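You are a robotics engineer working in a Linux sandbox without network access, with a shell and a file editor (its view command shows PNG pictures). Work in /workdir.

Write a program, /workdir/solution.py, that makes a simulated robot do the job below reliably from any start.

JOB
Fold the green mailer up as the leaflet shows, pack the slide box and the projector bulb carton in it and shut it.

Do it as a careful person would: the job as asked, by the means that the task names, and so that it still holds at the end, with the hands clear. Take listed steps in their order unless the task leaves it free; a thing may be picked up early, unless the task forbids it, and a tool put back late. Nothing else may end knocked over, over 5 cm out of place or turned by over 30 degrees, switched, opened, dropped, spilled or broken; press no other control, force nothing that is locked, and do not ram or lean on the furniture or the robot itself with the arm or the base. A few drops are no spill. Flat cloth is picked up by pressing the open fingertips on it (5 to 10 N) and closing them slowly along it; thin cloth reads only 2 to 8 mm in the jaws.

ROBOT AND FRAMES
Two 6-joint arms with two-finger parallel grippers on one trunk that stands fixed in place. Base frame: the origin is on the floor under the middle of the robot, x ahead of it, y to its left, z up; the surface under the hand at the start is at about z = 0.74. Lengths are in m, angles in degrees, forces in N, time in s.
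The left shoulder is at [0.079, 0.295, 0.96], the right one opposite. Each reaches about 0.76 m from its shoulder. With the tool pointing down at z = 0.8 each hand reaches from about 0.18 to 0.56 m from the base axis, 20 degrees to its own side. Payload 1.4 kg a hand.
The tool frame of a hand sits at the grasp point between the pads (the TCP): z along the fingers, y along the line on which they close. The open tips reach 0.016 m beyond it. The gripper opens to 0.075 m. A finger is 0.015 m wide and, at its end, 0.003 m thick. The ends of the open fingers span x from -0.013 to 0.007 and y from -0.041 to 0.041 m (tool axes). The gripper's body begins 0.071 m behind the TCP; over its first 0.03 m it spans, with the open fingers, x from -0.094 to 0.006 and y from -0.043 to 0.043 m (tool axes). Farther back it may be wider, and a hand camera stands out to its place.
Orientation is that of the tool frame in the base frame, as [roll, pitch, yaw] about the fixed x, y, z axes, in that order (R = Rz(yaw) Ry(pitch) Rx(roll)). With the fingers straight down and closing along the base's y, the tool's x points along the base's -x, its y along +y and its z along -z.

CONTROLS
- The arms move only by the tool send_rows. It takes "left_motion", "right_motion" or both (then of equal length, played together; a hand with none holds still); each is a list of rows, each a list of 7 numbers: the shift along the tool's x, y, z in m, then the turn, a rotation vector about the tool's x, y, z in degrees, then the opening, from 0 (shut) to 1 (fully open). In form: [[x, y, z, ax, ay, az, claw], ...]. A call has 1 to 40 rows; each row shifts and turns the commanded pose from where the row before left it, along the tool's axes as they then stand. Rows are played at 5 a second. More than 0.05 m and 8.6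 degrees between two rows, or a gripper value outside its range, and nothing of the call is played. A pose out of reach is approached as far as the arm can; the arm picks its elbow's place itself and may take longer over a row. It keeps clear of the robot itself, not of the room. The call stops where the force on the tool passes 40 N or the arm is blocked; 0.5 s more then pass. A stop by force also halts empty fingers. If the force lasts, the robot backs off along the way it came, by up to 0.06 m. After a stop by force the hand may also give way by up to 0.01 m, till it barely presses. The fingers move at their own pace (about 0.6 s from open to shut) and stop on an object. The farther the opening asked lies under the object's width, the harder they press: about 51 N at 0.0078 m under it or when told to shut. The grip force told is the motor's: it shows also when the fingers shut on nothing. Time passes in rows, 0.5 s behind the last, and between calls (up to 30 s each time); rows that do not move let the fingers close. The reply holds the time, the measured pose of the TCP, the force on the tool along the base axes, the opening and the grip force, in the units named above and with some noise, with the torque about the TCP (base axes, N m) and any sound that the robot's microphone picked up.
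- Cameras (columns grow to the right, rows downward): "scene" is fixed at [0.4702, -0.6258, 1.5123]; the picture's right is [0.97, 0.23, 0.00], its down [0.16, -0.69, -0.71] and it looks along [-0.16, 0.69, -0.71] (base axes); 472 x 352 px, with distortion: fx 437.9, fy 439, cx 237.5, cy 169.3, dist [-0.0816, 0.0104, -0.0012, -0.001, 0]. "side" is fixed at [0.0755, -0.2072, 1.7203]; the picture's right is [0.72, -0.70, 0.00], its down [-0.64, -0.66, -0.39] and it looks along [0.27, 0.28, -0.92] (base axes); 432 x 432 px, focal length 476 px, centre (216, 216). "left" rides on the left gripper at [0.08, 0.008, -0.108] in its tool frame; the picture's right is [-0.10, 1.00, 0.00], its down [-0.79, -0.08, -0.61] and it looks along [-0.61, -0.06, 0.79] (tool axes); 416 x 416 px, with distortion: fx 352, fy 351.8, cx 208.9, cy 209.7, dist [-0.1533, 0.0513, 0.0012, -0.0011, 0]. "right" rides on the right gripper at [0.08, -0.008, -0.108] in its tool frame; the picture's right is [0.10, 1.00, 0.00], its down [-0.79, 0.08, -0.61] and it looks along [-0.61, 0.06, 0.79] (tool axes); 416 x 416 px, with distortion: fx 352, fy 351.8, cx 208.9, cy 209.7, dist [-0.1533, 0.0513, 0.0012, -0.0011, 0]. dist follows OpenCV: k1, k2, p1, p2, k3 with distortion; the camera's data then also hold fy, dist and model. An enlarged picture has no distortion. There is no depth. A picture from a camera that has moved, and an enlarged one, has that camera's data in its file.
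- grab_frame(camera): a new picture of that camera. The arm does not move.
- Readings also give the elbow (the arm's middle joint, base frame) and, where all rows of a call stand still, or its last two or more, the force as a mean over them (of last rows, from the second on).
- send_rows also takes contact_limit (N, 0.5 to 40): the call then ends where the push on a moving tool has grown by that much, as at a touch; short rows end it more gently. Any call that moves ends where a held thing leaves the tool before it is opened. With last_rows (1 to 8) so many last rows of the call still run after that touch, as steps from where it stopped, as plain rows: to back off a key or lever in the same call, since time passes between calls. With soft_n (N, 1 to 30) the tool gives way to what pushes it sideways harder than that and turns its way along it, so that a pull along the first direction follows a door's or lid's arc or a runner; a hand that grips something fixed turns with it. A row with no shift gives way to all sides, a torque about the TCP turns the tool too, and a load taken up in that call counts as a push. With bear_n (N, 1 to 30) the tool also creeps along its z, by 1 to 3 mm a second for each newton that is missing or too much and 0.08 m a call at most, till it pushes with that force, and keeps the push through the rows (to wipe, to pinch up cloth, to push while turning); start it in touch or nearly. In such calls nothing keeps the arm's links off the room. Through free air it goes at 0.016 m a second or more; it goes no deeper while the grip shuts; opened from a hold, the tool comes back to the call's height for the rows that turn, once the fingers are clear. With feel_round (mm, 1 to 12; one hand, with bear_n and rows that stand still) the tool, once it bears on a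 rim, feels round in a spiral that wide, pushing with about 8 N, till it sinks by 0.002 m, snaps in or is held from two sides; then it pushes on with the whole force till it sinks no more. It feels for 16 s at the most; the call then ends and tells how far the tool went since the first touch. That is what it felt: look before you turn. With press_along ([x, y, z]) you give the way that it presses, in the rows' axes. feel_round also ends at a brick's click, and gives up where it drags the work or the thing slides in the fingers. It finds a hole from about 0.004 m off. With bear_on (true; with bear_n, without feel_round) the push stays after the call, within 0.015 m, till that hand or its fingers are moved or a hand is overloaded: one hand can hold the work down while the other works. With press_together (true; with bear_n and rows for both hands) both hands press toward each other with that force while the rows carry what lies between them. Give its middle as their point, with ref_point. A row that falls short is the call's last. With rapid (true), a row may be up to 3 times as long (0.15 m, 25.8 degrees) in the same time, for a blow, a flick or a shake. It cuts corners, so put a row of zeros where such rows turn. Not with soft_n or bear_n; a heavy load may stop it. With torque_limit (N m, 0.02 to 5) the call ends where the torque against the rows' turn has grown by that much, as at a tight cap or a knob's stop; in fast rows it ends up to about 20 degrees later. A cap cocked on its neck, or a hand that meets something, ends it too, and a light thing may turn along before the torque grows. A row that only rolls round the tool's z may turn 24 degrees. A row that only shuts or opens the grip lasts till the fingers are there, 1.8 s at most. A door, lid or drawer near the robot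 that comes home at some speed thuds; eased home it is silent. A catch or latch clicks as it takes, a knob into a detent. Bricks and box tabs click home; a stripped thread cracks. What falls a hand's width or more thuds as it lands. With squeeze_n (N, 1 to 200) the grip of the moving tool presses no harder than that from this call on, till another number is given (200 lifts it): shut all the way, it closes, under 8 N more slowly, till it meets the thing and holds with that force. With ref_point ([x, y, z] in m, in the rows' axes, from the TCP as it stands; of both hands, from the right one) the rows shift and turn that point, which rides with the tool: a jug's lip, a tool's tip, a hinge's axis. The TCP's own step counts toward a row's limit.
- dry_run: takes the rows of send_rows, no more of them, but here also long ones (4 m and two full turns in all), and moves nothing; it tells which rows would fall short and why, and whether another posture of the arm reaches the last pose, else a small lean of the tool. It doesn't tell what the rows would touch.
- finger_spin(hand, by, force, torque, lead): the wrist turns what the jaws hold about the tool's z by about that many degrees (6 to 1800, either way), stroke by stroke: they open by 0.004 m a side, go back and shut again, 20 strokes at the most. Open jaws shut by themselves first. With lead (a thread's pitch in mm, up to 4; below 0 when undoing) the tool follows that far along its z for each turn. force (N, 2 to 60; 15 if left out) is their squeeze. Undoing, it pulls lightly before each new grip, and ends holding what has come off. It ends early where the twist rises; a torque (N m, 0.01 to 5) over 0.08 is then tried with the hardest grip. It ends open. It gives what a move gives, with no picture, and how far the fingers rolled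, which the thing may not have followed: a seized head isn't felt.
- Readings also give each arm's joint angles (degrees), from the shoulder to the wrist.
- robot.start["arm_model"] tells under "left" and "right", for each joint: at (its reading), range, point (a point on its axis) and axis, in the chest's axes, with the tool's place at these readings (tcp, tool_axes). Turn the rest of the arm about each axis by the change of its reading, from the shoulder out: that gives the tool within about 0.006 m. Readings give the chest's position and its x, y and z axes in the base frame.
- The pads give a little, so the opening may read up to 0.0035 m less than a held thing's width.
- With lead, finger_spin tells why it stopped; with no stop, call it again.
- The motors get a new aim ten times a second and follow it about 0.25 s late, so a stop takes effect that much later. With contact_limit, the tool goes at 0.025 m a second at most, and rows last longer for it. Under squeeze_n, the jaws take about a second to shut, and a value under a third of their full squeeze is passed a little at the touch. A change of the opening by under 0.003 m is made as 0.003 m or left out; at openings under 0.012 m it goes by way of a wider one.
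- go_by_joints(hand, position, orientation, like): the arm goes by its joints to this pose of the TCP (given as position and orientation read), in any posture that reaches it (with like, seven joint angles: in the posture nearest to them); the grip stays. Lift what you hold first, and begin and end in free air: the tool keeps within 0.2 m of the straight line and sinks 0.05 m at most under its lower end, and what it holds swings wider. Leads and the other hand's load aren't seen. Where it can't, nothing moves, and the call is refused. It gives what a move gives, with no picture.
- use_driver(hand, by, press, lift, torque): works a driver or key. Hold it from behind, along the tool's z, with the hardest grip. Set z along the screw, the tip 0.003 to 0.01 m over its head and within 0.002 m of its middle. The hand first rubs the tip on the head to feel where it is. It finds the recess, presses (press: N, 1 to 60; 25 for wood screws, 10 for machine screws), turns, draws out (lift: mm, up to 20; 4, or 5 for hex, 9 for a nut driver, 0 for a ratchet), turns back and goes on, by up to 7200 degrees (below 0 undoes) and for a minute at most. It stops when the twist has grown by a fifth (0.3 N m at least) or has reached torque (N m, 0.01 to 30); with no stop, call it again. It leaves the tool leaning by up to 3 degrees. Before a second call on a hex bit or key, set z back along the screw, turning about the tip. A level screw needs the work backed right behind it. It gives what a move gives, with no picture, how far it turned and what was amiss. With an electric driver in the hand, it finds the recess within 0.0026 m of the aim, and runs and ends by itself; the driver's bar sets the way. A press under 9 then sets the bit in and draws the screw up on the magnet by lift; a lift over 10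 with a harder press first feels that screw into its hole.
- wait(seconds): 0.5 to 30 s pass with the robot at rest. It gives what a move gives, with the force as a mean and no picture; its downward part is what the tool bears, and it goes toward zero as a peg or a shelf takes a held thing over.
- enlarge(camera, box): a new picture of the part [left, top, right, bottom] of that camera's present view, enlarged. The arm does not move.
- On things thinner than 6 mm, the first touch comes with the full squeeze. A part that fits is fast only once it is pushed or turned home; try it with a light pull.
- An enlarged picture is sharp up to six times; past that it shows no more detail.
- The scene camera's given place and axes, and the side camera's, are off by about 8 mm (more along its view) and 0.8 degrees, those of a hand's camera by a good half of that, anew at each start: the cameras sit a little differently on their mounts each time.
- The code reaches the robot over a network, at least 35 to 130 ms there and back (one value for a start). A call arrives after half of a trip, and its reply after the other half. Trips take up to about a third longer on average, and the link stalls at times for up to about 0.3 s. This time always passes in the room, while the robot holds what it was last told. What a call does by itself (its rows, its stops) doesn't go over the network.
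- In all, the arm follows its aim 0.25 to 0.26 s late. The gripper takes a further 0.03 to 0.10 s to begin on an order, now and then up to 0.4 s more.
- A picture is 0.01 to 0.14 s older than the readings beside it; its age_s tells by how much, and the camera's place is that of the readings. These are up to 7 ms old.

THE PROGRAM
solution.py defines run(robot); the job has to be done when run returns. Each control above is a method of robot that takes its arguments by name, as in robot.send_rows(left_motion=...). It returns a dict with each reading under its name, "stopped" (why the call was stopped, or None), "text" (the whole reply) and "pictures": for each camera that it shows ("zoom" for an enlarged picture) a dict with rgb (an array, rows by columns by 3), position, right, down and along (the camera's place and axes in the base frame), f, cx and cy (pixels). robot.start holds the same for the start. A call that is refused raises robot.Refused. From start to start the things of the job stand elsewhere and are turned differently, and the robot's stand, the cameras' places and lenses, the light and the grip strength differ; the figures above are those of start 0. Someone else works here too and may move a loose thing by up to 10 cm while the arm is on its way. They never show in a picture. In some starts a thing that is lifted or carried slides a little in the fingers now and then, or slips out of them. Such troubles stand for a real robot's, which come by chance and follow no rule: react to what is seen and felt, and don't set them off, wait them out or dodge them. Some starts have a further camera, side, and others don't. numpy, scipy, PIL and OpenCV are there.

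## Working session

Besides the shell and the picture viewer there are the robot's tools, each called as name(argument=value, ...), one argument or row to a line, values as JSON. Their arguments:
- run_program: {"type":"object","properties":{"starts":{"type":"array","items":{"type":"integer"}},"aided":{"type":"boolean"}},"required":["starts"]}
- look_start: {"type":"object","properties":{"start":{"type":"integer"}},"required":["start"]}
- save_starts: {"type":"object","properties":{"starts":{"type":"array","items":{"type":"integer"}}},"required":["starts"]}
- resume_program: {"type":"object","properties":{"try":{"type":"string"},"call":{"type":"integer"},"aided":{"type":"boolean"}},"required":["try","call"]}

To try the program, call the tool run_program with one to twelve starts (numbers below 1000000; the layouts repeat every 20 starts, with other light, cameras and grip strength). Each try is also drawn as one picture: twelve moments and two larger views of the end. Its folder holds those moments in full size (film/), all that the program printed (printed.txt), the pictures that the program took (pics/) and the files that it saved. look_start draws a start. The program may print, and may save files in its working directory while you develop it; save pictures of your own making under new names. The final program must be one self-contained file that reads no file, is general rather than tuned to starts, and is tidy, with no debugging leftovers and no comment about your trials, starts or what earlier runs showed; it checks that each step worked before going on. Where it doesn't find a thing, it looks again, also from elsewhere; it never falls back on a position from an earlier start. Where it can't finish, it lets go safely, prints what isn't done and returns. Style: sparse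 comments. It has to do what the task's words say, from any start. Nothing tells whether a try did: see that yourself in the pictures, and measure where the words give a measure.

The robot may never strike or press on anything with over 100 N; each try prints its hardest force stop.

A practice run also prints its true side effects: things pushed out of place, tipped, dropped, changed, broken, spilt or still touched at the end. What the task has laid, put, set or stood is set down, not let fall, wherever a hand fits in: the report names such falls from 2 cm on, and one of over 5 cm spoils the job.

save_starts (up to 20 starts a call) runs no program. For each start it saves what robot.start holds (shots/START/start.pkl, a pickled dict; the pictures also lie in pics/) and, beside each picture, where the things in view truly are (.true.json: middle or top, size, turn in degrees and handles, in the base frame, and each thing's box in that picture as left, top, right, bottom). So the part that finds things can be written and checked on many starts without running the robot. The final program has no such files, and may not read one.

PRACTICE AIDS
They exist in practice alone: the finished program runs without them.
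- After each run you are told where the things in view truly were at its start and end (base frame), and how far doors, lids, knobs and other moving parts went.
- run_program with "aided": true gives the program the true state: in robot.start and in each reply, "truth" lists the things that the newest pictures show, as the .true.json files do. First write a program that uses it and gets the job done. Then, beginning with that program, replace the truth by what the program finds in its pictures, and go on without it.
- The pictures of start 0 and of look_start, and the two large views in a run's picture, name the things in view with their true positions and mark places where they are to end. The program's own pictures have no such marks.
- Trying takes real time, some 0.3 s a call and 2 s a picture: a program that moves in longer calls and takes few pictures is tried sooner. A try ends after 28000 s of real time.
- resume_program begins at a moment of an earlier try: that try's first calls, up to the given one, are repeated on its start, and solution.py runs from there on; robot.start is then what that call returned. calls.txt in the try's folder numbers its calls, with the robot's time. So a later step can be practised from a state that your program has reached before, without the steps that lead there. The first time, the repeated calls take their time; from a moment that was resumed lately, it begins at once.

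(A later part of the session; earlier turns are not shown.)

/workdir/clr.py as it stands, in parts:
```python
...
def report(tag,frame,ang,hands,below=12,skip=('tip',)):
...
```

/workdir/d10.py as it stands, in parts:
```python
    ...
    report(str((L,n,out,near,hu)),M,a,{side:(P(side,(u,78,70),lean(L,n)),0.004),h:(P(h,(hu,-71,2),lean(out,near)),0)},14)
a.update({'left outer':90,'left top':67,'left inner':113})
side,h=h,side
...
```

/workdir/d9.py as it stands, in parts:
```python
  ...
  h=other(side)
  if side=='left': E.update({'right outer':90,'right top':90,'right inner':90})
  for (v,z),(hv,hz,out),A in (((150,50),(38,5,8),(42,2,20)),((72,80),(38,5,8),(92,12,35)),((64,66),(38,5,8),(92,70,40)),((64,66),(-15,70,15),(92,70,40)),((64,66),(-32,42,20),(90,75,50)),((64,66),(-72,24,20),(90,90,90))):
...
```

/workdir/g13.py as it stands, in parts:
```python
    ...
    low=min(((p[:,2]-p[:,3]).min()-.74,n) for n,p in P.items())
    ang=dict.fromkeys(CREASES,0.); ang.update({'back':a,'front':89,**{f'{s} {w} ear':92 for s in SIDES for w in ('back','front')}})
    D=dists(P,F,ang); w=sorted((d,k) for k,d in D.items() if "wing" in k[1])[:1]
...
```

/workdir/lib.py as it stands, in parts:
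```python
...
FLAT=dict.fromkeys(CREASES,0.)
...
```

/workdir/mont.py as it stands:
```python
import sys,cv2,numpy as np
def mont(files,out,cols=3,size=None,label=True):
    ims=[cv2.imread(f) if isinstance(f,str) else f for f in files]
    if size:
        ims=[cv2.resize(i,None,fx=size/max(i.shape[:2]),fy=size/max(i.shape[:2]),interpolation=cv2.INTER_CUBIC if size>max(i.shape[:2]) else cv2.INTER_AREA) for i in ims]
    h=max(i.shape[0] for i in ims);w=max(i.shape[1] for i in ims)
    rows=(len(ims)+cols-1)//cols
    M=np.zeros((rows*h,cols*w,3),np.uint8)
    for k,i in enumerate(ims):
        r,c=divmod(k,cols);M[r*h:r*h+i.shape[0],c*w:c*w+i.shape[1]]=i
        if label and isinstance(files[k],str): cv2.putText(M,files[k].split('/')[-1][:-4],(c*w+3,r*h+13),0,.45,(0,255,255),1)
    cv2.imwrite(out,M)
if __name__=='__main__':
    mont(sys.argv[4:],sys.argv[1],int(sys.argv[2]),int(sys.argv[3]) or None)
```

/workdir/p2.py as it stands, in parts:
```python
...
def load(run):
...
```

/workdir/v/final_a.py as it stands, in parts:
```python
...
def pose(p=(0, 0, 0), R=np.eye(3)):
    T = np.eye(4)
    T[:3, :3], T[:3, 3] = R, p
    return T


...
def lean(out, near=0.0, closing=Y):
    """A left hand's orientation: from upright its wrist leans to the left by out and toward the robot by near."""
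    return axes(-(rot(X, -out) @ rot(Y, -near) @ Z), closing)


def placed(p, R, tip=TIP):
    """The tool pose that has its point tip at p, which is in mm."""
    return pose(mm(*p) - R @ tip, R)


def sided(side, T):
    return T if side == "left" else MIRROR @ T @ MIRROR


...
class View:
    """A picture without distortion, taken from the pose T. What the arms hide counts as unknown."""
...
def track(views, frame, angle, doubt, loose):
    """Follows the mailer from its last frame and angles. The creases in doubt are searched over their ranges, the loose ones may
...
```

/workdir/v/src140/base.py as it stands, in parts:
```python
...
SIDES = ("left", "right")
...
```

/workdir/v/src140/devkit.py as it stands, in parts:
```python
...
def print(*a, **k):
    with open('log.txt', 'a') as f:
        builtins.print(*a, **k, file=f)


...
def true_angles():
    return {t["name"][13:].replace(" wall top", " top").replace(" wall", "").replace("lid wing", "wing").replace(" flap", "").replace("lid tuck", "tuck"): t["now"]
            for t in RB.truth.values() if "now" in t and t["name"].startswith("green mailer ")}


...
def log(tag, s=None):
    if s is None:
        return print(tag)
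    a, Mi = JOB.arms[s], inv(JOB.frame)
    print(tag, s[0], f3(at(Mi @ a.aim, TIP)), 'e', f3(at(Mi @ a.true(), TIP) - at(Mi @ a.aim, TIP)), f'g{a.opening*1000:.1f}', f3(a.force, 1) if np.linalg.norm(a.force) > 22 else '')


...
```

```bash
cd /workdir; cat src/sight.py | sed -n 1,200p; cat src/model.py; cat lib.py
```

```text
def chart():
    """A map of the flat blank that numbers its panels, and points along their edges: panel, place, outward normal, cut or creased."""
    cells, rim = np.full((1000, 1200), 255, np.uint8), []
    for k, (*_, outline) in enumerate(PANELS.values()):
        cv2.fillPoly(cells, [np.round(16 * (2000 * outline + (300, 500))).astype(np.int32)], k, shift=4)
        outward = np.sign(cv2.contourArea(outline.astype(np.float32), True))
        for a, b in zip(outline, np.roll(outline, -1, 0)):
            n = int(np.linalg.norm(b - a) / 0.005)
            rim += [(k, *(a + (i + 0.5) / n * (b - a)), 0, *np.cross([*unit(b - a), 0], outward * Z)) for i in range(n)]
    rim = np.array(rim)
    return cells, rim[:, 0].astype(int), rim[:, 1:4], rim[:, 4:]


def panel_at(p):
    cell = np.clip(2000 * p[..., :2] + (300.5, 500.5), 0, (1199, 999)).astype(int)
    return CHART[cell[..., 1], cell[..., 0]]


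def lineage(name):
    return [name] + lineage(PANELS[name][0]) if name else []


CHART, RIM_PANEL, RIM, RIM_OUT = chart()
CUT = panel_at(RIM + 0.001 * RIM_OUT) == 255
MOVES = np.array([[name in lineage(panel) for name in ["base"] * 6 + CREASES] for panel in PANELS])


def stacked(frame, angle):
    return np.array(list(panel_poses(frame, angle).values()))


def faces(angle, step):
    """Points all over the mailer, in its own frame."""
    p = np.mgrid[-0.12:0.28:step, -0.22:0.22:step, :1].reshape(3, -1).T
    return np.vstack([at(T, p[panel_at(p) == k]) for k, T in enumerate(stacked(np.eye(4), angle))])


def box(xs, ys, zs):
    return [(x, y, z) for x in xs for y in ys for z in zs]


def arm_parts(arm):
    """Sets of points whose hulls cover an arm."""
    g = 500 * arm.opening
    T, joints = arm.true(), at(arm.stand, arm.kin.chain(arm.true_q())[1])
    hand = [box((-6, 8), (s * g, s * (g + 3)), [16]) + box((-85, 8), (s * g, s * (g + 22)), [-55]) for s in (1, -1)]
    hand += [box((-98, 8), (-g - 45, g + 45), (-55, -90)), box((-80, -10), (-35, 35), (-90, -200))]
    hand += [box((-15, 75), (-12, 12), (-118, -130)), box((70, 106), (-26, 26), (-112, -140))]
    links = np.vstack([np.linspace(a, b, 12) for a, b in zip(joints[:4], joints[1:5])])
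    return [at(T, mm(*part)) for part in hand] + [p + 0.036 * np.array(box(*[(-1, 1)] * 3)) for p in links]


def camera_pose(cam):
    return pose(cam["position"], Rot.from_matrix(np.column_stack([cam["right"], cam["down"], cam["along"]])).as_matrix())


def nudge(x):
    return pose(x[:3], Rot.from_rotvec(x[3:6], degrees=True).as_matrix())


def twists(T):
    """The motions of a shift along each axis of T and of a degree's turn about it."""
    a = T[:3, :3].T
    return np.block([[a, 0 * a], [np.radians(np.cross(T[:3, 3], a)), np.radians(a)]])


class View:
    """A picture without distortion, taken from the pose T. What the arms hide counts as unknown."""

    def __init__(self, name, cam, T, hulls):
        self.name, self.T, self.told = name, T, camera_pose(cam)
        self.f, self.c = np.array([cam["f"], cam.get("fy", cam["f"])]), np.array([cam["cx"], cam["cy"]])
        K = np.array([[self.f[0], 0, self.c[0]], [0, self.f[1], self.c[1]], [0, 0, 1]])
        self.rgb = cv2.undistort(np.float32(cam["rgb"]), K, np.array(cam.get("dist", np.zeros(5)), float))
        free = np.ones(self.rgb.shape[:2], np.uint8)
        for hull in hulls:
            if at(inv(T), hull)[:, 2].min() > 0.012:
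                cv2.fillConvexPoly(free, cv2.convexHull(self.project(hull).astype(np.int32)), 0)
        self.free = np.float32(cv2.erode(free, np.ones((9, 9))))
        self.logs = cv2.split(np.log(cv2.GaussianBlur(self.rgb + 6, (0, 0), 0.7)))
        self.light = cv2.GaussianBlur(self.rgb[..., 1] + 6, (0, 0), 4)
        self.tint = cv2.GaussianBlur(self.rgb @ np.float32([-0.59, 1, -0.41]), (0, 0), 0.7) / self.light / 0.3
        self.pale = self.free * np.clip(2 - 2.5 * np.abs(self.tint), 0, 1)
        self.white = self.pale * np.clip((self.rgb[..., 1] - 170) / 40, 0, 1)
        self.green = np.float32(np.clip(3 * self.tint - 1.5, -self.free, 1))

    def paint(self, name):
        """How much each pixel has of an item's colour."""
        if name == "slide box":
            return self.free * np.clip(-self.tint - 0.4, 0, 1)
        return self.free * np.clip(2.5 * cv2.GaussianBlur(self.rgb @ np.float32([-0.85, 0, 1]), (0, 0), 0.7) / self.light - 0.1, 0, 1)

    def label(self, name, P, gain, glare):
        """For each three points, one in each third of P: is the first on a pale label, and the second on the item's rim?
        With glare it also counts if the second is whitened, and the third is off the item."""
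        inner, rim, outer = np.split(self.project(P), 3, 1)
        red, green, blue = (self.read(channel, inner) - self.read(channel, rim) for channel in self.logs)
        hue = (green - red) / 0.45 if name == "slide box" else (red - blue) / 0.2
        plain = np.clip(gain * np.minimum(green / 0.35, hue), 0, 1) * self.read(self.pale, inner) * self.read(self.free, rim)
        if not glare:
            return plain
        step = self.read(self.logs[1], rim) - self.read(self.logs[1], outer)
        return 0.8 * np.maximum(plain, np.clip(gain * step / 0.3, 0, 1) * self.read(self.white, rim) * self.read(self.free, outer))

    def project(self, P):
        local = at(inv(self.T), P)
        return np.where(local[..., 2:] > 0.01, local[..., :2] / np.maximum(local[..., 2:], 0.01) * self.f + self.c, -99)

    def rays(self, uv):
        return np.c_[(uv - self.c) / self.f, np.ones(len(uv))] @ self.T[:3, :3].T

    def read(self, image, uv):
        return cv2.remap(image, np.float32(uv).reshape(len(uv), -1, 2), None, cv2.INTER_LINEAR).reshape(uv.shape[:-1])

    def cast(self, poses, uv):
        """The number of the panel that each pixel would show, or -1."""
        eye = np.einsum("kij,ki->kj", poses[:, :3, :3], self.T[:3, 3] - poses[:, :3, 3])[:, None]
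        rays = self.rays(uv) @ poses[:, :3, :3] + 1e-12
        depth = (np.sign(eye[..., 2]) * HALF - eye[..., 2]) / rays[..., 2]
        hit = (panel_at(eye + depth[..., None] * rays) == np.arange(len(poses))[:, None]) & (depth > 0)
        return np.where(hit.any(0), np.where(hit, depth, 9).argmin(0), -1)

    def edges(self, poses, reach):
        """Looks for the ends of the green faces, up to reach from where they should be.
        For each point: how clear its edge is, how far out it lies, how it answers a twist, and its panel."""
        R, eye = poses[RIM_PANEL, :3, :3], self.T[:3, 3]
        P, out = np.einsum("nij,nj->ni", R, RIM) + poses[RIM_PANEL, :3, 3], np.einsum("nij,nj->ni", R, RIM_OUT)
        P += HALF * R[..., 2] * np.sign(((eye - P) * R[..., 2]).sum(1))[:, None]
        across = np.cross(P - eye, np.cross(R[..., 2], out))
        across *= (np.sign((across * out).sum(1)) / np.linalg.norm(across, axis=1))[:, None]
        uv, normal = self.project(P), across @ self.T[:3, :2]
        normal /= np.linalg.norm(normal, axis=1)[:, None] + 1e-9
        scale = ((self.project(P + 0.001 * across) - uv) * normal).sum(1) / 0.001
        k = np.flatnonzero((self.read(self.free, uv + 2 * normal) > 0.9) & (scale > 0))
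        rind = CUT[k] * 2 * HALF * scale[k] * np.sign(((eye - P[k]) * out[k]).sum(1)) * np.abs((R[k, :, 2] * across[k]).sum(1))
        k = k[(self.cast(poses, uv[k] - 2 * normal[k]) == RIM_PANEL[k]) & ((self.cast(poses, uv[k] + 3 * normal[k]) < 0) | (rind > 1.5))]
        if not len(k):
            return np.zeros(0), np.zeros(0), np.zeros((0, 6)), k
        span = np.linspace(-1, 1, 31)
        steps = np.maximum(3, reach * scale[k])[:, None] * span
        half = np.maximum(1.2, steps[:, 16:17])
        inner, outer = (uv[k, None] + (steps + s * half)[..., None] * normal[k, None] for s in (-1, 1))
        behind, beyond = self.read(self.tint, inner), self.read(self.tint, outer)
        drop = behind - beyond
        liked = drop * (behind > 0.4) * (beyond < 0.55) * self.read(self.free, outer) * (1 - 0.4 * span ** 2)
        n, best = np.arange(len(k)), liked[:, 1:-1].argmax(1) + 1
        a, b, c = (drop[n, best + i] for i in (-1, 0, 1))
        miss = (steps[n, best] + steps[:, 16] * np.clip(0.5 * (a - c) / np.minimum(a - 2 * b + c, -1e-6), -1, 1)) / scale[k]
        return np.clip(4 * liked[n, best] - 0.8, 0, 1), miss, np.c_[across[k], np.cross(P[k], across[k])], RIM_PANEL[k]

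    def agreement(self, poses):
        """How well the mailer, laid out so, explains the picture: by its area and by its edges."""
        step = np.clip(0.005 * self.f[0] / np.linalg.norm(poses[0, :3, 3] - self.T[:3, 3]), 5, 9)
        uv = np.mgrid[2:self.rgb.shape[1]:step, 2:self.rgb.shape[0]:step].reshape(2, -1).T
        green = self.read(self.green, uv)
        clear, miss, _, _ = self.edges(poses, 0.004)
        return green[green != 0] @ (self.cast(poses, uv[green != 0]) >= 0) + 2 * (clear * np.exp(-(miss / 0.003) ** 2) - 0.3).sum()


def level(T, shift, yaw):
    return pose(T[:3, 3] + shift, rot(Z, yaw) @ T[:3, :3])


def scan(evidence, points, T, reach, turn, count=10):
    """The pose near T, on the table, where the points that ride on it gather most evidence."""
    shifts = np.mgrid[-1:1:(2 * count + 1) * 1j, -1:1:(2 * count + 1) * 1j, :1].reshape(3, -1).T * reach
    yaws = np.linspace(-turn, turn, 2 * count + 1)
    scores = np.array([evidence(at(level(T, 0, yaw), points) + shifts[:, None]) for yaw in yaws])
    yaw, shift = np.unravel_index((scores - 1e-3 * np.abs(yaws)[:, None] - np.linalg.norm(shifts, axis=1)).argmax(), scores.shape)
    return level(T, shifts[shift], yaws[yaw])


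def greenness(views):
    return lambda P: sum(v.read(v.green, v.project(P)).sum(1) for v in views)


def fit(views, frame, angle, spread, play, reaches=(0.012, 0.008, 0.005, 0.003, 0.002)):
    """Fits the mailer's frame and creases, each within its spread, to the edges seen. Each view may move by the play.
    Returns them with the information matrix of all these unknowns, and the share of edges found."""
    sigma = np.r_[spread, np.tile(np.repeat(play, 3), len(views))]
    x, n, cameras = np.zeros(len(sigma)), len(spread), [v.T for v in views]
    now, bent = frame, angle
    for reach in reaches:
        poses = stacked(now, bent)
        hinges = [(at(T, PANELS[c][1]), np.radians(T[:3, :3] @ PANELS[c][2])) for c, T in zip(CREASES, poses[1:])]
        motions = np.vstack([twists(now)] + [np.r_[np.cross(p, a), a] for p, a in hinges])
        seen = [v.edges(poses, reach) for v in views]
        J = np.hstack([np.vstack([W @ motions.T * MOVES[panel] for _, _, W, panel in seen]), block_diag(*[-s[2] @ twists(v.T).T for s, v in zip(seen, views)])])
        clear, miss = (np.concatenate([s[i] for s in seen]) for i in (0, 1))
        step = np.zeros(len(x))
        for width in (0.8 * reach, 0.5 * reach, 0.3 * reach, 0.3 * reach):
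            weight = clear / (1 + ((miss - J @ step) / width) ** 2) ** 2 / (0.001 + 0.1 * reach) ** 2
            information = J.T * weight @ J + np.diag(sigma ** -2.0)
            step = np.linalg.solve(information, J.T * weight @ miss - x / sigma ** 2)
        x += step
        now, bent = frame @ nudge(x), {c: angle[c] + d for c, d in zip(CREASES, x[6:])}
        for v, T, d in zip(views, cameras, x[n:].reshape(-1, 6)):
            v.T = T @ nudge(d)


def mm(*v):
    return np.array(v, float) / 1000


HALF = 0.0015


def blank():
    """The mailer's panels as name: (parent, hinge point, hinge axis, outline). Its x points to the lid, its y to the left."""
    def both(*half):
        return mm(*half, *[(u, -v) for u, v in half[::-1]])

    panels = {
        "base": (None, None, None, both((-51.7, 83.3), (51.7, 83.3))),
        "front": ("base", mm(-51.7, 0, 0), Y, both((-106.3, 0.1), (-109.2, 7.1), (-116.3, 10), (-116.3, 80), (-51.7, 80))),
        "back": ("base", mm(51.7, 0, 0), -Y, both((51.7, 80), (116.7, 80))),
        "lid": ("back", mm(116.7, 0, 0), -Y, both((116.7, 72), (216.5, 72))),
        "tuck": ("lid", mm(216.5, 0, 0), -Y, both((216.5, 67.5), (254.6, 67.5), (264.6, 64.8), (271.9, 57.5), (274.6, 47.5))),
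    }
    ear = [(54.8, 80), (54.8, 123.6), (58.5, 127.2), (98.7, 127.2), (113, 101.7), (113.5, 80)]
    wing = [(119.5, 72), (122, 84.3), (126.8, 96.5), (134, 106.6), (145.4, 116.7), (161.6, 128), (190, 128), (208.5, 72)]
    for side, s in (("left", 1), ("right", -1)):
        for name, parent, hinge, outline in (
                ("front ear", "front", 80, [(-u, v) for u, v in ear]),
                ("back ear", "back", 80, ear),
                ("wing", "lid", 72, wing),
                ("outer", "base", 83.3, [(-53, 83.3), (-53, 148.3), (53, 148.3), (53, 83.3)]),
                ("top", side + " outer", 148.3, [(-48.8, 148.3), (-48.7, 155.3), (48.7, 155.3), (48.8, 148.3)]),
                ("inner", side + " top", 155.3, [(-48.7, 155.3), (-46, 218.3), (46, 218.3), (48.7, 155.3)])):
            panels[side + " " + name] = (parent, mm(0, s * hinge, 0), s * X, mm(*outline) * [1, s])
    return panels


PANELS = blank()
CREASES = list(PANELS)[1:]


def panel_poses(frame, angle):
    out = {"base": frame}
    for name in CREASES:
        parent, point, axis, _ = PANELS[name]
        out[name] = out[parent] @ about(point, axis, angle[name]) if angle.get(name) else out[parent]
    return out
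import sys,pickle,glob,json,os,time
for f in ('base','model','arms','tools','room','sight','eyes'): exec(open(f'/workdir/src/{f}.py').read())
from mont import mont
np.set_printoptions(precision=2,suppress=True,linewidth=200)
def overlay(v,frame,angle,reach=.003):
    im=np.clip(v.rgb*(0.55+.45*v.free[...,None]),0,255).astype(np.uint8)[:,:,::-1].copy(); im=cv2.resize(im,None,fx=2,fy=2)
    poses=stacked(frame,angle)
    for T,(n,p) in zip(poses,PANELS.items()):
        o=np.pad(p[3],((0,0),(0,1))); o[:,2]=HALF*np.sign((v.T[:3,3]-T[:3,3])@T[:3,2])
        for a,b in zip(o,np.roll(o,-1,0)):
            uv=v.project(at(T,np.linspace(a,b,max(2,int(np.linalg.norm(b-a)/.004)))))
            for q in uv: cv2.circle(im,tuple(np.clip(2*q+.5,-50,2000).round().astype(int).tolist()),1,(0,0,255),-1)
    return im
def truth_of(s):
    T={}
    for f in glob.glob(f'/workdir/shots/{s}/pics/*.true.json'):
        t=json.load(open(f)); t=t if isinstance(t,list) else t['things']; T.update({x['name']:x for x in t})
    return T
def frame_of(T):
    m=T['green mailer']; return pose([*m['centre'][:2],.7415],rot(Z,(m['yaw']+180)%180-90))
FLAT=dict.fromkeys(CREASES,0.)
def err(D): return np.r_[D[:3,3]*1000,turn_of(D[:3,:3])]
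```

```bash
cd /workdir; cat src/sight.py | sed -n 200,254p; cat fake.py
```

```text
            v.T = T @ nudge(d)
    return now, bent, information, ((clear > 0.5) & (np.abs(miss) < 0.0015)).sum() / (len(clear) + 10)


def ring(name, grow):
    """Points round an item's label."""
    corners = rectangle(pose(Z * SIZE[name][2]), -LABEL[name] / 2 - grow, LABEL[name] / 2 + grow)
    return np.vstack([np.linspace(a, b, n + 2)[1:-1] for a, b, n in zip(corners, np.roll(corners, -1, 0), (8, 4, 8, 4))])


def match_label(views, name, near, glare=False):
    """How clearly the item's label shows in the best view, from 0 to 1, and the pose where it shows best."""
    if not views:
        return 0, near
    points = np.vstack([ring(name, grow) for grow in (-0.0025, 0.0025, 0.009)])

    def evidence(P):
        return sum(v.label(name, P, 0.5, glare).sum(1) for v in views)

    T = scan(evidence, points, scan(evidence, points, near, 0.045, 90, 15), 0.005, 8, 7)
    P = at(T, points)[None]
    score = max(v.label(name, P, 1, glare).sum() / max(v.read(v.free, v.project(P[:, :48])).sum() / 2, 18) for v in views)
    if score < 0.6 and name == "slide box" and not glare:
        return max((score, T), match_label(views, name, near, True), key=lambda match: match[0])
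    return score, T


def candidates(views, name):
    """Poses on the table where the item's colour shows, the likeliest first."""
    top = np.mgrid[0.15:0.8:0.005, -0.6:0.6:0.005, :1].transpose(1, 2, 3, 0)[:, :, 0] + Z * (TABLE + SIZE[name][2])
    amount, seen = np.zeros((2, *top.shape[:2]), np.float32)
    for v in views:
        amount += v.read(v.paint(name), v.project(top))
        seen += v.read(v.free, v.project(top))
    amount = cv2.GaussianBlur(amount / (seen + 1), (0, 0), 6)
    peaks = sorted(np.argwhere((amount == cv2.dilate(amount, np.ones((9, 9)))) & (amount > 0.015)), key=lambda k: -amount[tuple(k)])
    matches = [match_label(views, name, pose([*top[tuple(k)][:2], TABLE])) for k in peaks[:8]]
    return [T for score, T in sorted(matches, key=lambda m: -m[0]) if score > 0.06]


def track(views, frame, angle, doubt, loose):
    """Follows the mailer from its last frame and angles. The creases in doubt are searched over their ranges, the loose ones may
    have given a little. Returns the frame, the angles and the share of edges found."""
    cameras, angle = [v.T for v in views], dict(angle)
    spread = np.r_[0.01, 0.01, 0.001, 1, 1, 4, [12 if c in doubt else 4 if c in loose else 1e-6 for c in CREASES]]
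    for reaches in ((0.016, 0.012, 0.008, 0.005), (0.008, 0.005, 0.003, 0.002)):
        for c, (low, high) in doubt.items():
            options = np.arange(low, high + 1, 4.0)
            angle[c] = max(options, key=lambda a: sum(v.agreement(stacked(frame, {**angle, c: a})) for v in views) - 0.05 * abs(a - angle[c]))
        for v, T in zip(views, cameras):
            v.T = T
        frame, angle, _, share = fit(views, frame, angle, spread, (0.001, 0.12), reaches)
    return frame, {**angle, **{c: np.clip(angle[c], *span) for c, span in doubt.items()}}, share


from lib import *
import lib, clr, builtins
G=lib.__dict__
G['f3']=lambda *a:''
for n in ("log_stop","log",'log_see','log_shot','log_item','log_survey','peek','log_lean'): G[n]=lambda *a,**k:None
exec(open('src/job.py').read(),G)
REC=[]; STAGE=['']
class FR:
    def __init__(s): s.start=pickle.load(open('shots/18/start.pkl','rb'))
def play(self,orders,**o):
    for s,r in orders.items():
        a=self[s]; a.cmd=a.read=r[-1][0]; a.q=a.kin.solve(a.read)[0]; a.opening=max(a.gap,JOB.width if a.gap==0 and o.get('squeeze_n') else 0)
    if STAGE[0].startswith('seat') and o.get('rest',1): pass
_order=lib.Arm.order
def order(self,T,gap,push,tip):
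    r=_order(self,T,gap,push,tip); REC.append((STAGE[0],self.side,self.aim,max(gap,self.opening if gap==0 else 0),JOB.frame,dict(JOB.angle),self.solve(self.aim)[1],np.linalg.norm(turn_of(self.aim[:3,:3].T@T[:3,:3])))); return r
lib.Arm.order=order; lib.Arm.true=lambda s:s.__dict__.get('aim') if 'aim' in s.__dict__ else s.kin.chain(s.q)[0]
lib.Arms.play=play; lib.Arms.wait=lambda s,t:None
class FJ(lib.Job):
    width=0; off=np.eye(4); ear_rest=17; lids=[0,78,90,92]
    def see(self,doubt={}):
        f=sys._getframe(1).f_code.co_name
        for c,(lo,hi) in doubt.items():
            if c=='left back ear' and f!='ear': v=self.ear_rest
            elif c=='back': v={'lift_back':54 if self.frame[0,3]>.29 else 30,'over_back':144 if lo>=100 else 84,'ear':63,'prop_back':84}[f]
            elif c=='front': v={'pry_front':22,'over_front':85,'ear':70}[f]
            elif c=="lid": v={"look_at_wing":0,"lay_lid":48 if hi<80 else 78,"shut":90}[f]
            elif c=="tuck" and f=="lay_lid": v=115
            else: v=57 if c=='tuck' else 97 if 'ear' in c or 'wing' in c else self.angle[c]
            self.angle[c]=v
    def slide(self,t):
        lib.Job.slide(self,t); self.frame=t@self.off
    def seat(self,side):
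        lib.Job.seat(self,side); self.arms.clicks+=1
    def find(self,n): self.width=SIZE[n][1]
    def spot_item(self,n,T): self.k=getattr(self,'k',0)+1; return self.k%2==0
STAGES=[s.__name__ for _,s in lib.STEPS]
def dry(home=.305,off=np.eye(4),first='raise_back',last=None,**kw):
    global JOB
    REC.clear(); STAGE[0]=''; JOB=FJ(FR()); JOB.lids=[0,45,78,90,48,48,25,25,45,78,90,75,75,85,92]; JOB.__dict__.update(kw); JOB.off=off; JOB.home=station(home); JOB.frame=station(home+.02)@off; JOB.item={n:PARK[s] for n,s in zip(SIZE,SIDES)}
    JOB.retire(*SIDES); S=STAGES; JOB.drag(station(home))
    for n in S[S.index(first):S.index(last)+1 if last else None]:
        STAGE[0]=n; JOB.width=0
        try: getattr(JOB,n)()
        except Trouble as e: builtins.print(n,'TROUBLE',e)
    return list(REC)
if __name__=='__main__':
    H=np.full((140,240),.2); who=np.full(H.shape,-1); S=STAGES
    for home in (.27,.305):
        R=dry(home); print(len(R))
        for n in S:
            r=[x for x in R if x[0]==n]
            if not r: continue
            pl=[];
            for x in r:
                P=np.vstack(list(clr.body(x[1],x[2],x[3])[0].values()))
                d=np.maximum(np.array([-1,-1,.80])-P[:,:3],P[:,:3]-[.16,1,.89]); pl.append((np.linalg.norm(np.maximum(d,0),axis=1)-P[:,3]).min())
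                if n=='pack': continue
                for p in P[P[:,2]-P[:,3]<.82]:
                    k=int(p[3]/.005+.5); i,j=int((.75-p[0])/.005),int((.6-p[1])/.005); dd=p[3]**2-.005**2*(np.mgrid[-k:k+1,-k:k+1]**2).sum(0); h=np.where(dd>-1e-5,p[2]-np.sqrt(np.abs(dd))-.74,1); sl=np.s_[i-k:i+k+1,j-k:j+k+1]
                    who[sl]=np.where(h<H[sl],S.index(n),who[sl]); H[sl]=np.minimum(H[sl],h)
            if min(x[6] for x in r)<8 or min(pl)<.02: print(home,n,len(r),'spare %.0f lean %.0f plate %.0f'%(min(x[6] for x in r),max(x[7] for x in r),1000*min(pl)))
    im=np.full(H.shape+(3,),255,np.uint8)
    for h,c in ((.06,(220,220,220)),(.042,(150,220,220)),(.031,(80,160,255)),(.022,(90,90,240))): im[H<h]=c
    im=cv2.resize(im,None,fx=6,fy=6,interpolation=0); px=lambda P:(np.c_[(.6-P[:,1]),(.75-P[:,0])]*1200).astype(np.int32)
    for v in np.arange(-.5,.6,.1): cv2.line(im,*map(tuple,px(np.array([[.05,v],[.75,v]])).tolist()),(120,120,120),1); cv2.putText(im,f'{v:.1f}',tuple(px(np.array([[.63,v]]))[0].tolist()),0,.5,0)
    for v in np.arange(.1,.75,.1): cv2.line(im,*map(tuple,px(np.array([[v,-.6],[v,.6]])).tolist()),(120,120,120),1); cv2.putText(im,f'{v:.1f}',tuple(px(np.array([[v,.43]]))[0].tolist()),0,.5,0)
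    for i in range(2,140,5):
        for j in range(2,240,5):
            if H[i,j]<.042: cv2.putText(im,str(who[i,j]),(j*6-6,i*6+6),0,.4,0)
    for s,n in zip(SIDES,SIZE): cv2.polylines(im,[px(footprint(n,PARK[s]))],True,(255,0,0),2)
    for k in range(20):
        for n,t in truth_of(k).items():
            if 'size' in t and 'centre' in t and not n.startswith('green') and 'goal' not in n and max(t['size'])<.6:
                h=np.array(t['size'])/2; c=(200,0,200) if 'leaflet' in n else (0,160,0) if any(n.endswith(i) for i in SIZE) else (0,0,0)
                if n.startswith('green') or (c==(0,160,0) and 1): continue
                cv2.polylines(im,[px(rectangle(pose(t['centre'],rot(Z,t.get('yaw',0))),-h,h))],True,c,1)
    cv2.imwrite('v/a.png',im[0:700,200:1250]); print(list(enumerate(S)))
```

```bash
cd /workdir; cat > g18.py <<'E'
from lib import *
import clr
F=pose([.365,0,.7415])
A=dict(FLAT,front=89.5,back=89.5,**{f'{s} {w} ear':92 for s in SIDES for w in('front','back')},**{'left outer':90,'left top':82,'left inner':98})
def P(side,p,R): return F@sided(side,placed(p,R))
pres=P('left',(-12,78,68),lean(17,24))
for p,o in (((-10,-72,5),40),((-10,-68,9),41),((-11,-55,25),40),((-11.5,-32,52),37),((-12,-10,80),35),((-11,20,95),30),((-10,50,110),25)):
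    clr.report(str(p),F,A,{'right':(P('right',p,lean(o,24)),0),'left':(pres,.004)},14)
print()
B=dict(A,**{'left top':72,'left inner':12})
for v in (25,28,30,33):
    clr.report(str(v),F,B,{'right':(P('right',(-3,-v,68),lean(20,23)),0),'left':(P('left',(-30,34,78),lean(42,24)),0)},5)
    clr.report(str(v),F,B,{'right':(P('right',(-3,-v-2,105),lean(20,23)),0),'left':(P('left',(-30,34,78),lean(42,24)),0)},5)
for p,o,t in (((-10,-26,40),25,110),((-10,-37,44),25,112),((-10,-45,18),30,140),((-10,-50,24),30,142)):
    clr.report(str(p),F,dict(A,**{'left top':80,'left inner':t-80}),{'right':(P('right',p,lean(o,23)),0),'left':(P('left',(-10,88,40),lean(42,24)),0)},14)
E
python3 g18.py | cut -c1-330
```

```text
(-10, -72, 5) | r q[46, 39, 123, -28, 83, 39] sp52 rail/lid:-2 rail/front:-1 finger/lid:1 finger/front:3 finger/Linner:5 finger/table:6 finger/Lfront ear:7 finger/Lback ear:9 finger/Louter:12 | l q[34, 14, 130, 7, 90, 30] sp45 finger/Ltop:7 finger/Louter:7 finger/Linner:8 finger/Lwing:8 finger/lid:8 finger/tuck:11 rail/tuck:12 |
(-10, -68, 9) | r q[45, 38, 125, -29, 82, 38] sp50 rail/lid:-2 rail/front:1 finger/lid:1 finger/front:3 finger/Linner:9 finger/table:10 finger/Lfront ear:11 finger/Lback ear:13 | l q[34, 14, 130, 7, 90, 30] sp45 finger/Ltop:7 finger/Louter:7 finger/Linner:8 finger/Lwing:8 finger/lid:8 finger/tuck:11 rail/tuck:12 | LR finger/rail
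(-11, -55, 25) | r q[44, 34, 127, -25, 82, 37] sp48 rail/lid:-1 finger/lid:2 rail/front:8 finger/front:9 | l q[34, 14, 130, 7, 90, 30] sp45 finger/Ltop:7 finger/Louter:7 finger/Linner:8 finger/Lwing:8 finger/lid:8 finger/tuck:11 rail/tuck:12 | LR rail/rail:28
(-11.5, -32, 52) | r q[42, 26, 128, -17, 82, 36] sp47 rail/lid:0 finger/lid:2 rail/tuck:12 | l q[34, 14, 130, 7, 90, 30] sp45 finger/Ltop:7 finger/Louter:7 finger/Linner:8 finger/Lwing:8 finger/lid:8 finger/tuck:11 rail/tuck:12 | LR rail/rail:33
(-12, -10, 80) | r q[40, 19, 129, -9, 82, 35] sp46 rail/tuck:1 rail/lid:2 finger/tuck:3 finger/lid:3 rail/Rwing:8 | l q[34, 14, 130, 7, 90, 30] sp45 finger/Ltop:7 finger/Louter:7 finger/Linner:8 finger/Lwing:8 finger/lid:8 finger/tuck:11 rail/tuck:12 | LR rail/rail:52
(-11, 20, 95) | r q[37, 14, 128, 1, 83, 33] sp47 finger/tuck:2 rail/tuck:6 finger/lid:11 | l q[34, 14, 130, 7, 90, 30] sp45 finger/Ltop:7 finger/Louter:7 finger/Linner:8 finger/Lwing:8 finger/lid:8 finger/tuck:11 rail/tuck:12 | LR rail/rail:78
(-10, 50, 110) | r q[35, 9, 127, 10, 85, 31] sp48 finger/tuck:4 rail/tuck:13 | l q[34, 14, 130, 7, 90, 30] sp45 finger/Ltop:7 finger/Louter:7 finger/Linner:8 finger/Lwing:8 finger/lid:8 finger/tuck:11 rail/tuck:12 | LR rail/rail:104

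25 | r q[45, 27, 113, 11, 93, 40] sp62 finger/lid:-9 rail/tuck:-8 rail/lid:-6 finger/tuck:-6 finger/Linner:-1 | l q[33, 13, 143, -21, 73, 29] sp32  | LR tip/finger:11
25 | r q[45, 23, 109, 19, 93, 40] sp66 finger/tuck:-8 rail/tuck:-7 | l q[33, 13, 143, -21, 73, 29] sp32  | LR rail/rail:5
28 | r q[45, 27, 112, 11, 93, 40] sp63 finger/lid:-9 rail/tuck:-8 rail/lid:-6 finger/tuck:-6 finger/Linner:-1 | l q[33, 13, 143, -21, 73, 29] sp32  | LR tip/finger:9
28 | r q[45, 23, 108, 19, 93, 40] sp67 finger/tuck:-8 rail/tuck:-7 | l q[33, 13, 143, -21, 73, 29] sp32  | LR rail/rail:3
30 | r q[45, 27, 112, 11, 93, 40] sp63 finger/lid:-9 rail/tuck:-8 rail/lid:-6 finger/tuck:-6 finger/Linner:-1 | l q[33, 13, 143, -21, 73, 29] sp32  | LR rail/rail:8
30 | r q[45, 23, 108, 19, 93, 41] sp67 finger/tuck:-8 rail/tuck:-7 | l q[33, 13, 143, -21, 73, 29] sp32  | LR rail/rail:1
33 | r q[45, 28, 111, 11, 93, 41] sp64 finger/lid:-9 rail/tuck:-8 rail/lid:-6 finger/tuck:-6 finger/Linner:-1 | l q[33, 13, 143, -21, 73, 29] sp32  | LR rail/rail:5
33 | r q[46, 24, 107, 19, 93, 41] sp68 finger/tuck:-8 rail/tuck:-7 | l q[33, 13, 143, -21, 73, 29] sp32  | LR rail/rail:-1
(-10, -26, 40) | r q[44, 29, 120, -2, 90, 39] sp55 finger/Linner:-2 finger/lid:-2 rail/lid:-2 rail/tuck:11 | l q[21, 20, 146, -28, 65, 20] sp29 finger/Lwing:5 finger/Louter:5 finger/Ltop:8 finger/Lfront ear:10 rail/Lwing:14 | LR tip/tip:58
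(-10, -37, 44) | r q[45, 29, 117, 0, 90, 40] sp58 finger/lid:-2 rail/lid:-2 finger/Linner:-0 rail/tuck:9 | l q[21, 20, 146, -28, 65, 20] sp29 finger/Lwing:5 finger/Louter:5 finger/Ltop:8 finger/Lfront ear:10 rail/Lwing:14 | LR tip/tip:47
(-10, -45, 18) | r q[45, 34, 121, -12, 87, 39] sp54 finger/Linner:-3 rail/lid:-3 finger/lid:-2 rail/front:10 finger/front:10 | l q[21, 20, 146, -28, 65, 20] sp29 finger/Lwing:5 finger/Louter:5 finger/Ltop:8 finger/Lfront ear:10 rail/Lwing:14 | LR tip/finger:42
(-10, -50, 24) | r q[45, 33, 120, -10, 87, 40] sp55 rail/lid:-3 finger/lid:-2 finger/Linner:-2 finger/front:13 rail/front:13 | l q[21, 20, 146, -28, 65, 20] sp29 finger/Lwing:5 finger/Louter:5 finger/Ltop:8 finger/Lfront ear:10 rail/Lwing:14 | LR tip/tip:36
```

```bash
cd /workdir; cat > k3.py <<'E'
from lib import *
import re
def truth_angles(T):
    return {t["name"][13:].replace(" wall top", " top").replace(" wall", "").replace("lid wing", "wing").replace(" flap", "").replace("lid tuck", "tuck"): t["now"] for t in T.values() if "now" in t and t["name"].startswith("green mailer ")}
def sees(pat,fn):
    for f in sorted(glob.glob(f'runs/{pat}/log.txt')):
        for l in open(f):
            m=re.match(rf' @(\d+) {fn} ',l)
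            if m: yield f.split('/')[1],int(m[1]),l,pickle.load(open(f.replace('log.txt',f'see_{int(m[1]):03d}.pkl'),'rb'))
def redo(P,doubt,loose=(),**prior):
    A,(frame,angle),_,_,_,truth,G=P
    fr,an,sh=track([View(*a) for a in A],frame,{**angle,**prior},doubt,loose)
    T=truth_angles(truth)
    return ' '.join(f"{c}={an[c]:.0f}/{T.get(c,np.nan):.0f}" for c in doubt)+f' s{sh:.2f} '+''.join(a[0][:2] for a in A)
if __name__=='__main__':
    for r,n,l,P in sees('14[02]_start*','clamp'):
        side='left' if P[1][1]['right outer']<50 else 'right'
        print(r,n,redo(P,{side+' outer':(40,92)},['front','back'] if side=='left' else []))
E
time python3 k3.py
```

```text
140_start61 342 left outer=90/90 s0.87 sclesi
140_start61 400 right outer=90/90 s0.85 risi
140_start63 320 left outer=90/90 s0.87 sclesi
140_start63 378 right outer=91/90 s0.87 risi
140_start64 354 left outer=89/90 s0.86 scle
140_start64 403 right outer=88/90 s0.76 scri
140_start66 387 left outer=91/90 s0.88 lesi
140_start66 450 right outer=90/90 s0.89 scrisi
140_start68 338 left outer=89/90 s0.87 sclesi
140_start68 399 right outer=90/90 s0.85 scrilesi
140_start69 351 left outer=90/90 s0.91 sclesi
140_start69 410 right outer=90/90 s0.88 risi
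140_start71 343 left outer=90/90 s0.88 sclesi
140_start71 403 right outer=89/90 s0.76 scrisi
140_start72 302 left outer=90/90 s0.70 scle
140_start72 351 right outer=90/90 s0.69 scri
140_start73 333 left outer=89/90 s0.85 sclesi
140_start73 391 right outer=92/90 s0.79 sc
140_start74 325 left outer=86/90 s0.81 sclesi
140_start74 384 right outer=90/90 s0.70 risi
140_start78 310 left outer=89/90 s0.74 le
140_start78 360 right outer=89/90 s0.70 scri
142_start202 339 left outer=90/90 s0.84 sclesi
142_start202 398 right outer=89/90 s0.81 risi
142_start205 356 left outer=90/90 s0.89 sclesi
142_start205 414 right outer=89/90 s0.86 risi
142_start215 316 left outer=90/90 s0.86 sclesi
142_start215 373 right outer=89/90 s0.87 risi
142_start216 343 left outer=54/54 s0.81 sclesi
142_start217 397 left outer=88/90 s0.89 lesi
142_start217 458 right outer=88/90 s0.83 scri
real	0m14.241s
user	0m13.236s
sys	0m1.298s
```

```bash
cd /workdir; cat > k4.py <<'E'
from k3 import *
for r,n,l,P in sees('14[02]_start*','raise_flap'):
    if len(P[2])==1:
        side=list(P[2])[0].split()[0]
        print(r,n,redo(P,{f'{side} {w} ear':(20,110) for w in ('back','front')},['front','back'] if side=='left' else []))
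print()
last={}
for r,n,l,P in sees('14[02]_start*','shut'): last[r]=(n,P)
for r,(n,P) in last.items():
    print(r,n,redo(P,{'lid':(20,92)}),'|',redo(P,{'lid':(0,92),'tuck':(40,106)},tuck=60,lid=70))
E
time python3 k4.py
```

```text
140_start61 315 left back ear=99/nan left front ear=100/97 s0.87 scrilesi
140_start61 375 right back ear=96/nan right front ear=96/nan s0.79 rilesi
140_start63 294 left back ear=98/nan left front ear=98/96 s0.84 rilesi
140_start63 354 right back ear=95/nan right front ear=96/nan s0.86 scrilesi
140_start64 330 left back ear=96/nan left front ear=48/97 s0.73 scrile
140_start64 379 right back ear=94/nan right front ear=95/nan s0.69 scrile
140_start66 362 left back ear=96/nan left front ear=107/97 s0.84 rilesi
140_start66 425 right back ear=93/nan right front ear=95/nan s0.86 rilesi
140_start68 311 left back ear=95/nan left front ear=95/95 s0.80 scrilesi
140_start68 373 right back ear=95/nan right front ear=98/nan s0.86 scrilesi
140_start69 326 left back ear=97/nan left front ear=98/96 s0.58 rilesi
140_start69 386 right back ear=95/nan right front ear=97/nan s0.84 scrilesi
140_start71 316 left back ear=98/nan left front ear=99/97 s0.81 scrilesi
140_start71 378 right back ear=97/nan right front ear=96/nan s0.81 scrilesi
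140_start72 278 left back ear=97/nan left front ear=96/97 s0.73 scrile
140_start72 327 right back ear=96/nan right front ear=108/nan s0.73 scrile
140_start73 306 left back ear=97/nan left front ear=99/97 s0.83 scrilesi
140_start73 368 right back ear=96/nan right front ear=97/nan s0.87 scrilesi
140_start74 299 left back ear=94/nan left front ear=97/96 s0.80 rilesi
140_start74 360 right back ear=98/nan right front ear=97/nan s0.82 scrilesi
140_start78 289 left back ear=36/nan left front ear=98/97 s0.78 scrile
140_start78 337 right back ear=36/nan right front ear=88/nan s0.75 rile
142_start202 312 left back ear=98/nan left front ear=99/97 s0.79 scrilesi
142_start202 375 right back ear=102/nan right front ear=96/nan s0.79 scrilesi
142_start205 330 left back ear=96/nan left front ear=98/97 s0.80 scrilesi
142_start205 391 right back ear=98/nan right front ear=97/nan s0.79 scrilesi
142_start215 291 left back ear=93/nan left front ear=96/96 s0.88 rilesi
142_start215 351 right back ear=95/nan right front ear=96/nan s0.90 scrilesi
142_start216 316 left back ear=95/nan left front ear=95/96 s0.80 scrilesi
142_start216 399 left back ear=94/nan left front ear=82/84 s0.79 scrilesi
142_start216 442 left back ear=95/nan left front ear=88/88 s0.74 scrilesi
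142_start216 488 left back ear=95/nan left front ear=87/88 s0.71 scrilesi
142_start217 372 left back ear=36/nan left front ear=46/97 s0.80 rilesi
142_start217 433 right back ear=35/nan right front ear=100/nan s0.74 scrile

140_start61 543 lid=88/nan s0.81 rilesi | lid=88/nan tuck=86/nan s0.82 rilesi
140_start63 542 lid=90/nan s0.78 scrilesi | lid=90/nan tuck=84/nan s0.78 scrilesi
140_start64 530 lid=90/nan s0.79 rile | lid=90/nan tuck=84/nan s0.80 rile
140_start66 602 lid=91/nan s0.79 scrilesi | lid=91/nan tuck=88/nan s0.79 scrilesi
140_start68 565 lid=90/nan s0.84 scrilesi | lid=90/nan tuck=85/nan s0.84 scrilesi
140_start69 567 lid=90/nan s0.78 scrilesi | lid=89/nan tuck=85/nan s0.78 scrilesi
140_start71 568 lid=89/nan s0.83 rilesi | lid=89/nan tuck=100/nan s0.85 rilesi
140_start72 493 lid=90/nan s0.80 scrile | lid=90/nan tuck=80/nan s0.80 scrile
140_start73 547 lid=90/nan s0.78 scrilesi | lid=90/nan tuck=92/nan s0.78 scrilesi
140_start74 544 lid=91/nan s0.79 scrilesi | lid=91/nan tuck=82/nan s0.80 scrilesi
140_start78 490 lid=90/nan s0.82 rile | lid=90/nan tuck=80/nan s0.81 rile
142_start202 542 lid=91/nan s0.77 scrilesi | lid=91/nan tuck=84/nan s0.77 scrilesi
142_start205 586 lid=89/nan s0.80 scrilesi | lid=89/nan tuck=85/nan s0.80 scrilesi
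142_start215 522 lid=89/nan s0.81 scrilesi | lid=89/nan tuck=86/nan s0.82 scrilesi
142_start217 627 lid=89/nan s0.84 scrile | lid=89/nan tuck=83/nan s0.83 scrile
real	2m26.525s
user	2m6.971s
sys	0m17.569s
```

```bash
cd /workdir; cat > k4.py <<'E'
from k3 import *
for r,n,l,P in sees('14[02]_start*','latch'):
    if P[1][1]['right outer']<50:
        print(r,n,redo(P,{f'right {w} ear':(30,110) for w in ('back','front')},['front','back']))
E
time python3 k4.py
```

```text
140_start61 360 right back ear=96/97 right front ear=95/97 s0.87 scrilesi
140_start63 338 right back ear=95/96 right front ear=96/97 s0.85 scrilesi
140_start64 364 right back ear=96/97 right front ear=95/97 s0.77 scrile
140_start66 405 right back ear=93/93 right front ear=95/95 s0.89 scrilesi
140_start68 356 right back ear=95/95 right front ear=98/97 s0.88 scrilesi
140_start69 369 right back ear=96/97 right front ear=96/97 s0.82 scrilesi
140_start71 361 right back ear=96/97 right front ear=93/97 s0.81 scrilesi
140_start72 312 right back ear=96/96 right front ear=99/97 s0.81 scrile
140_start73 351 right back ear=95/96 right front ear=96/97 s0.88 scrilesi
140_start74 343 right back ear=97/97 right front ear=97/97 s0.81 scrilesi
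140_start78 324 right back ear=95/96 right front ear=95/97 s0.81 rile
142_start202 358 right back ear=97/97 right front ear=95/97 s0.85 scrilesi
142_start205 374 right back ear=98/97 right front ear=97/97 s0.87 scrilesi
142_start215 334 right back ear=95/95 right front ear=97/97 s0.86 scrilesi
142_start216 363 right back ear=94/93 right front ear=94/96 s0.72 scrilesi
142_start217 413 right back ear=96/96 right front ear=95/96 s0.86 scrile
real	1m15.996s
user	0m51.302s
sys	0m7.637s
```

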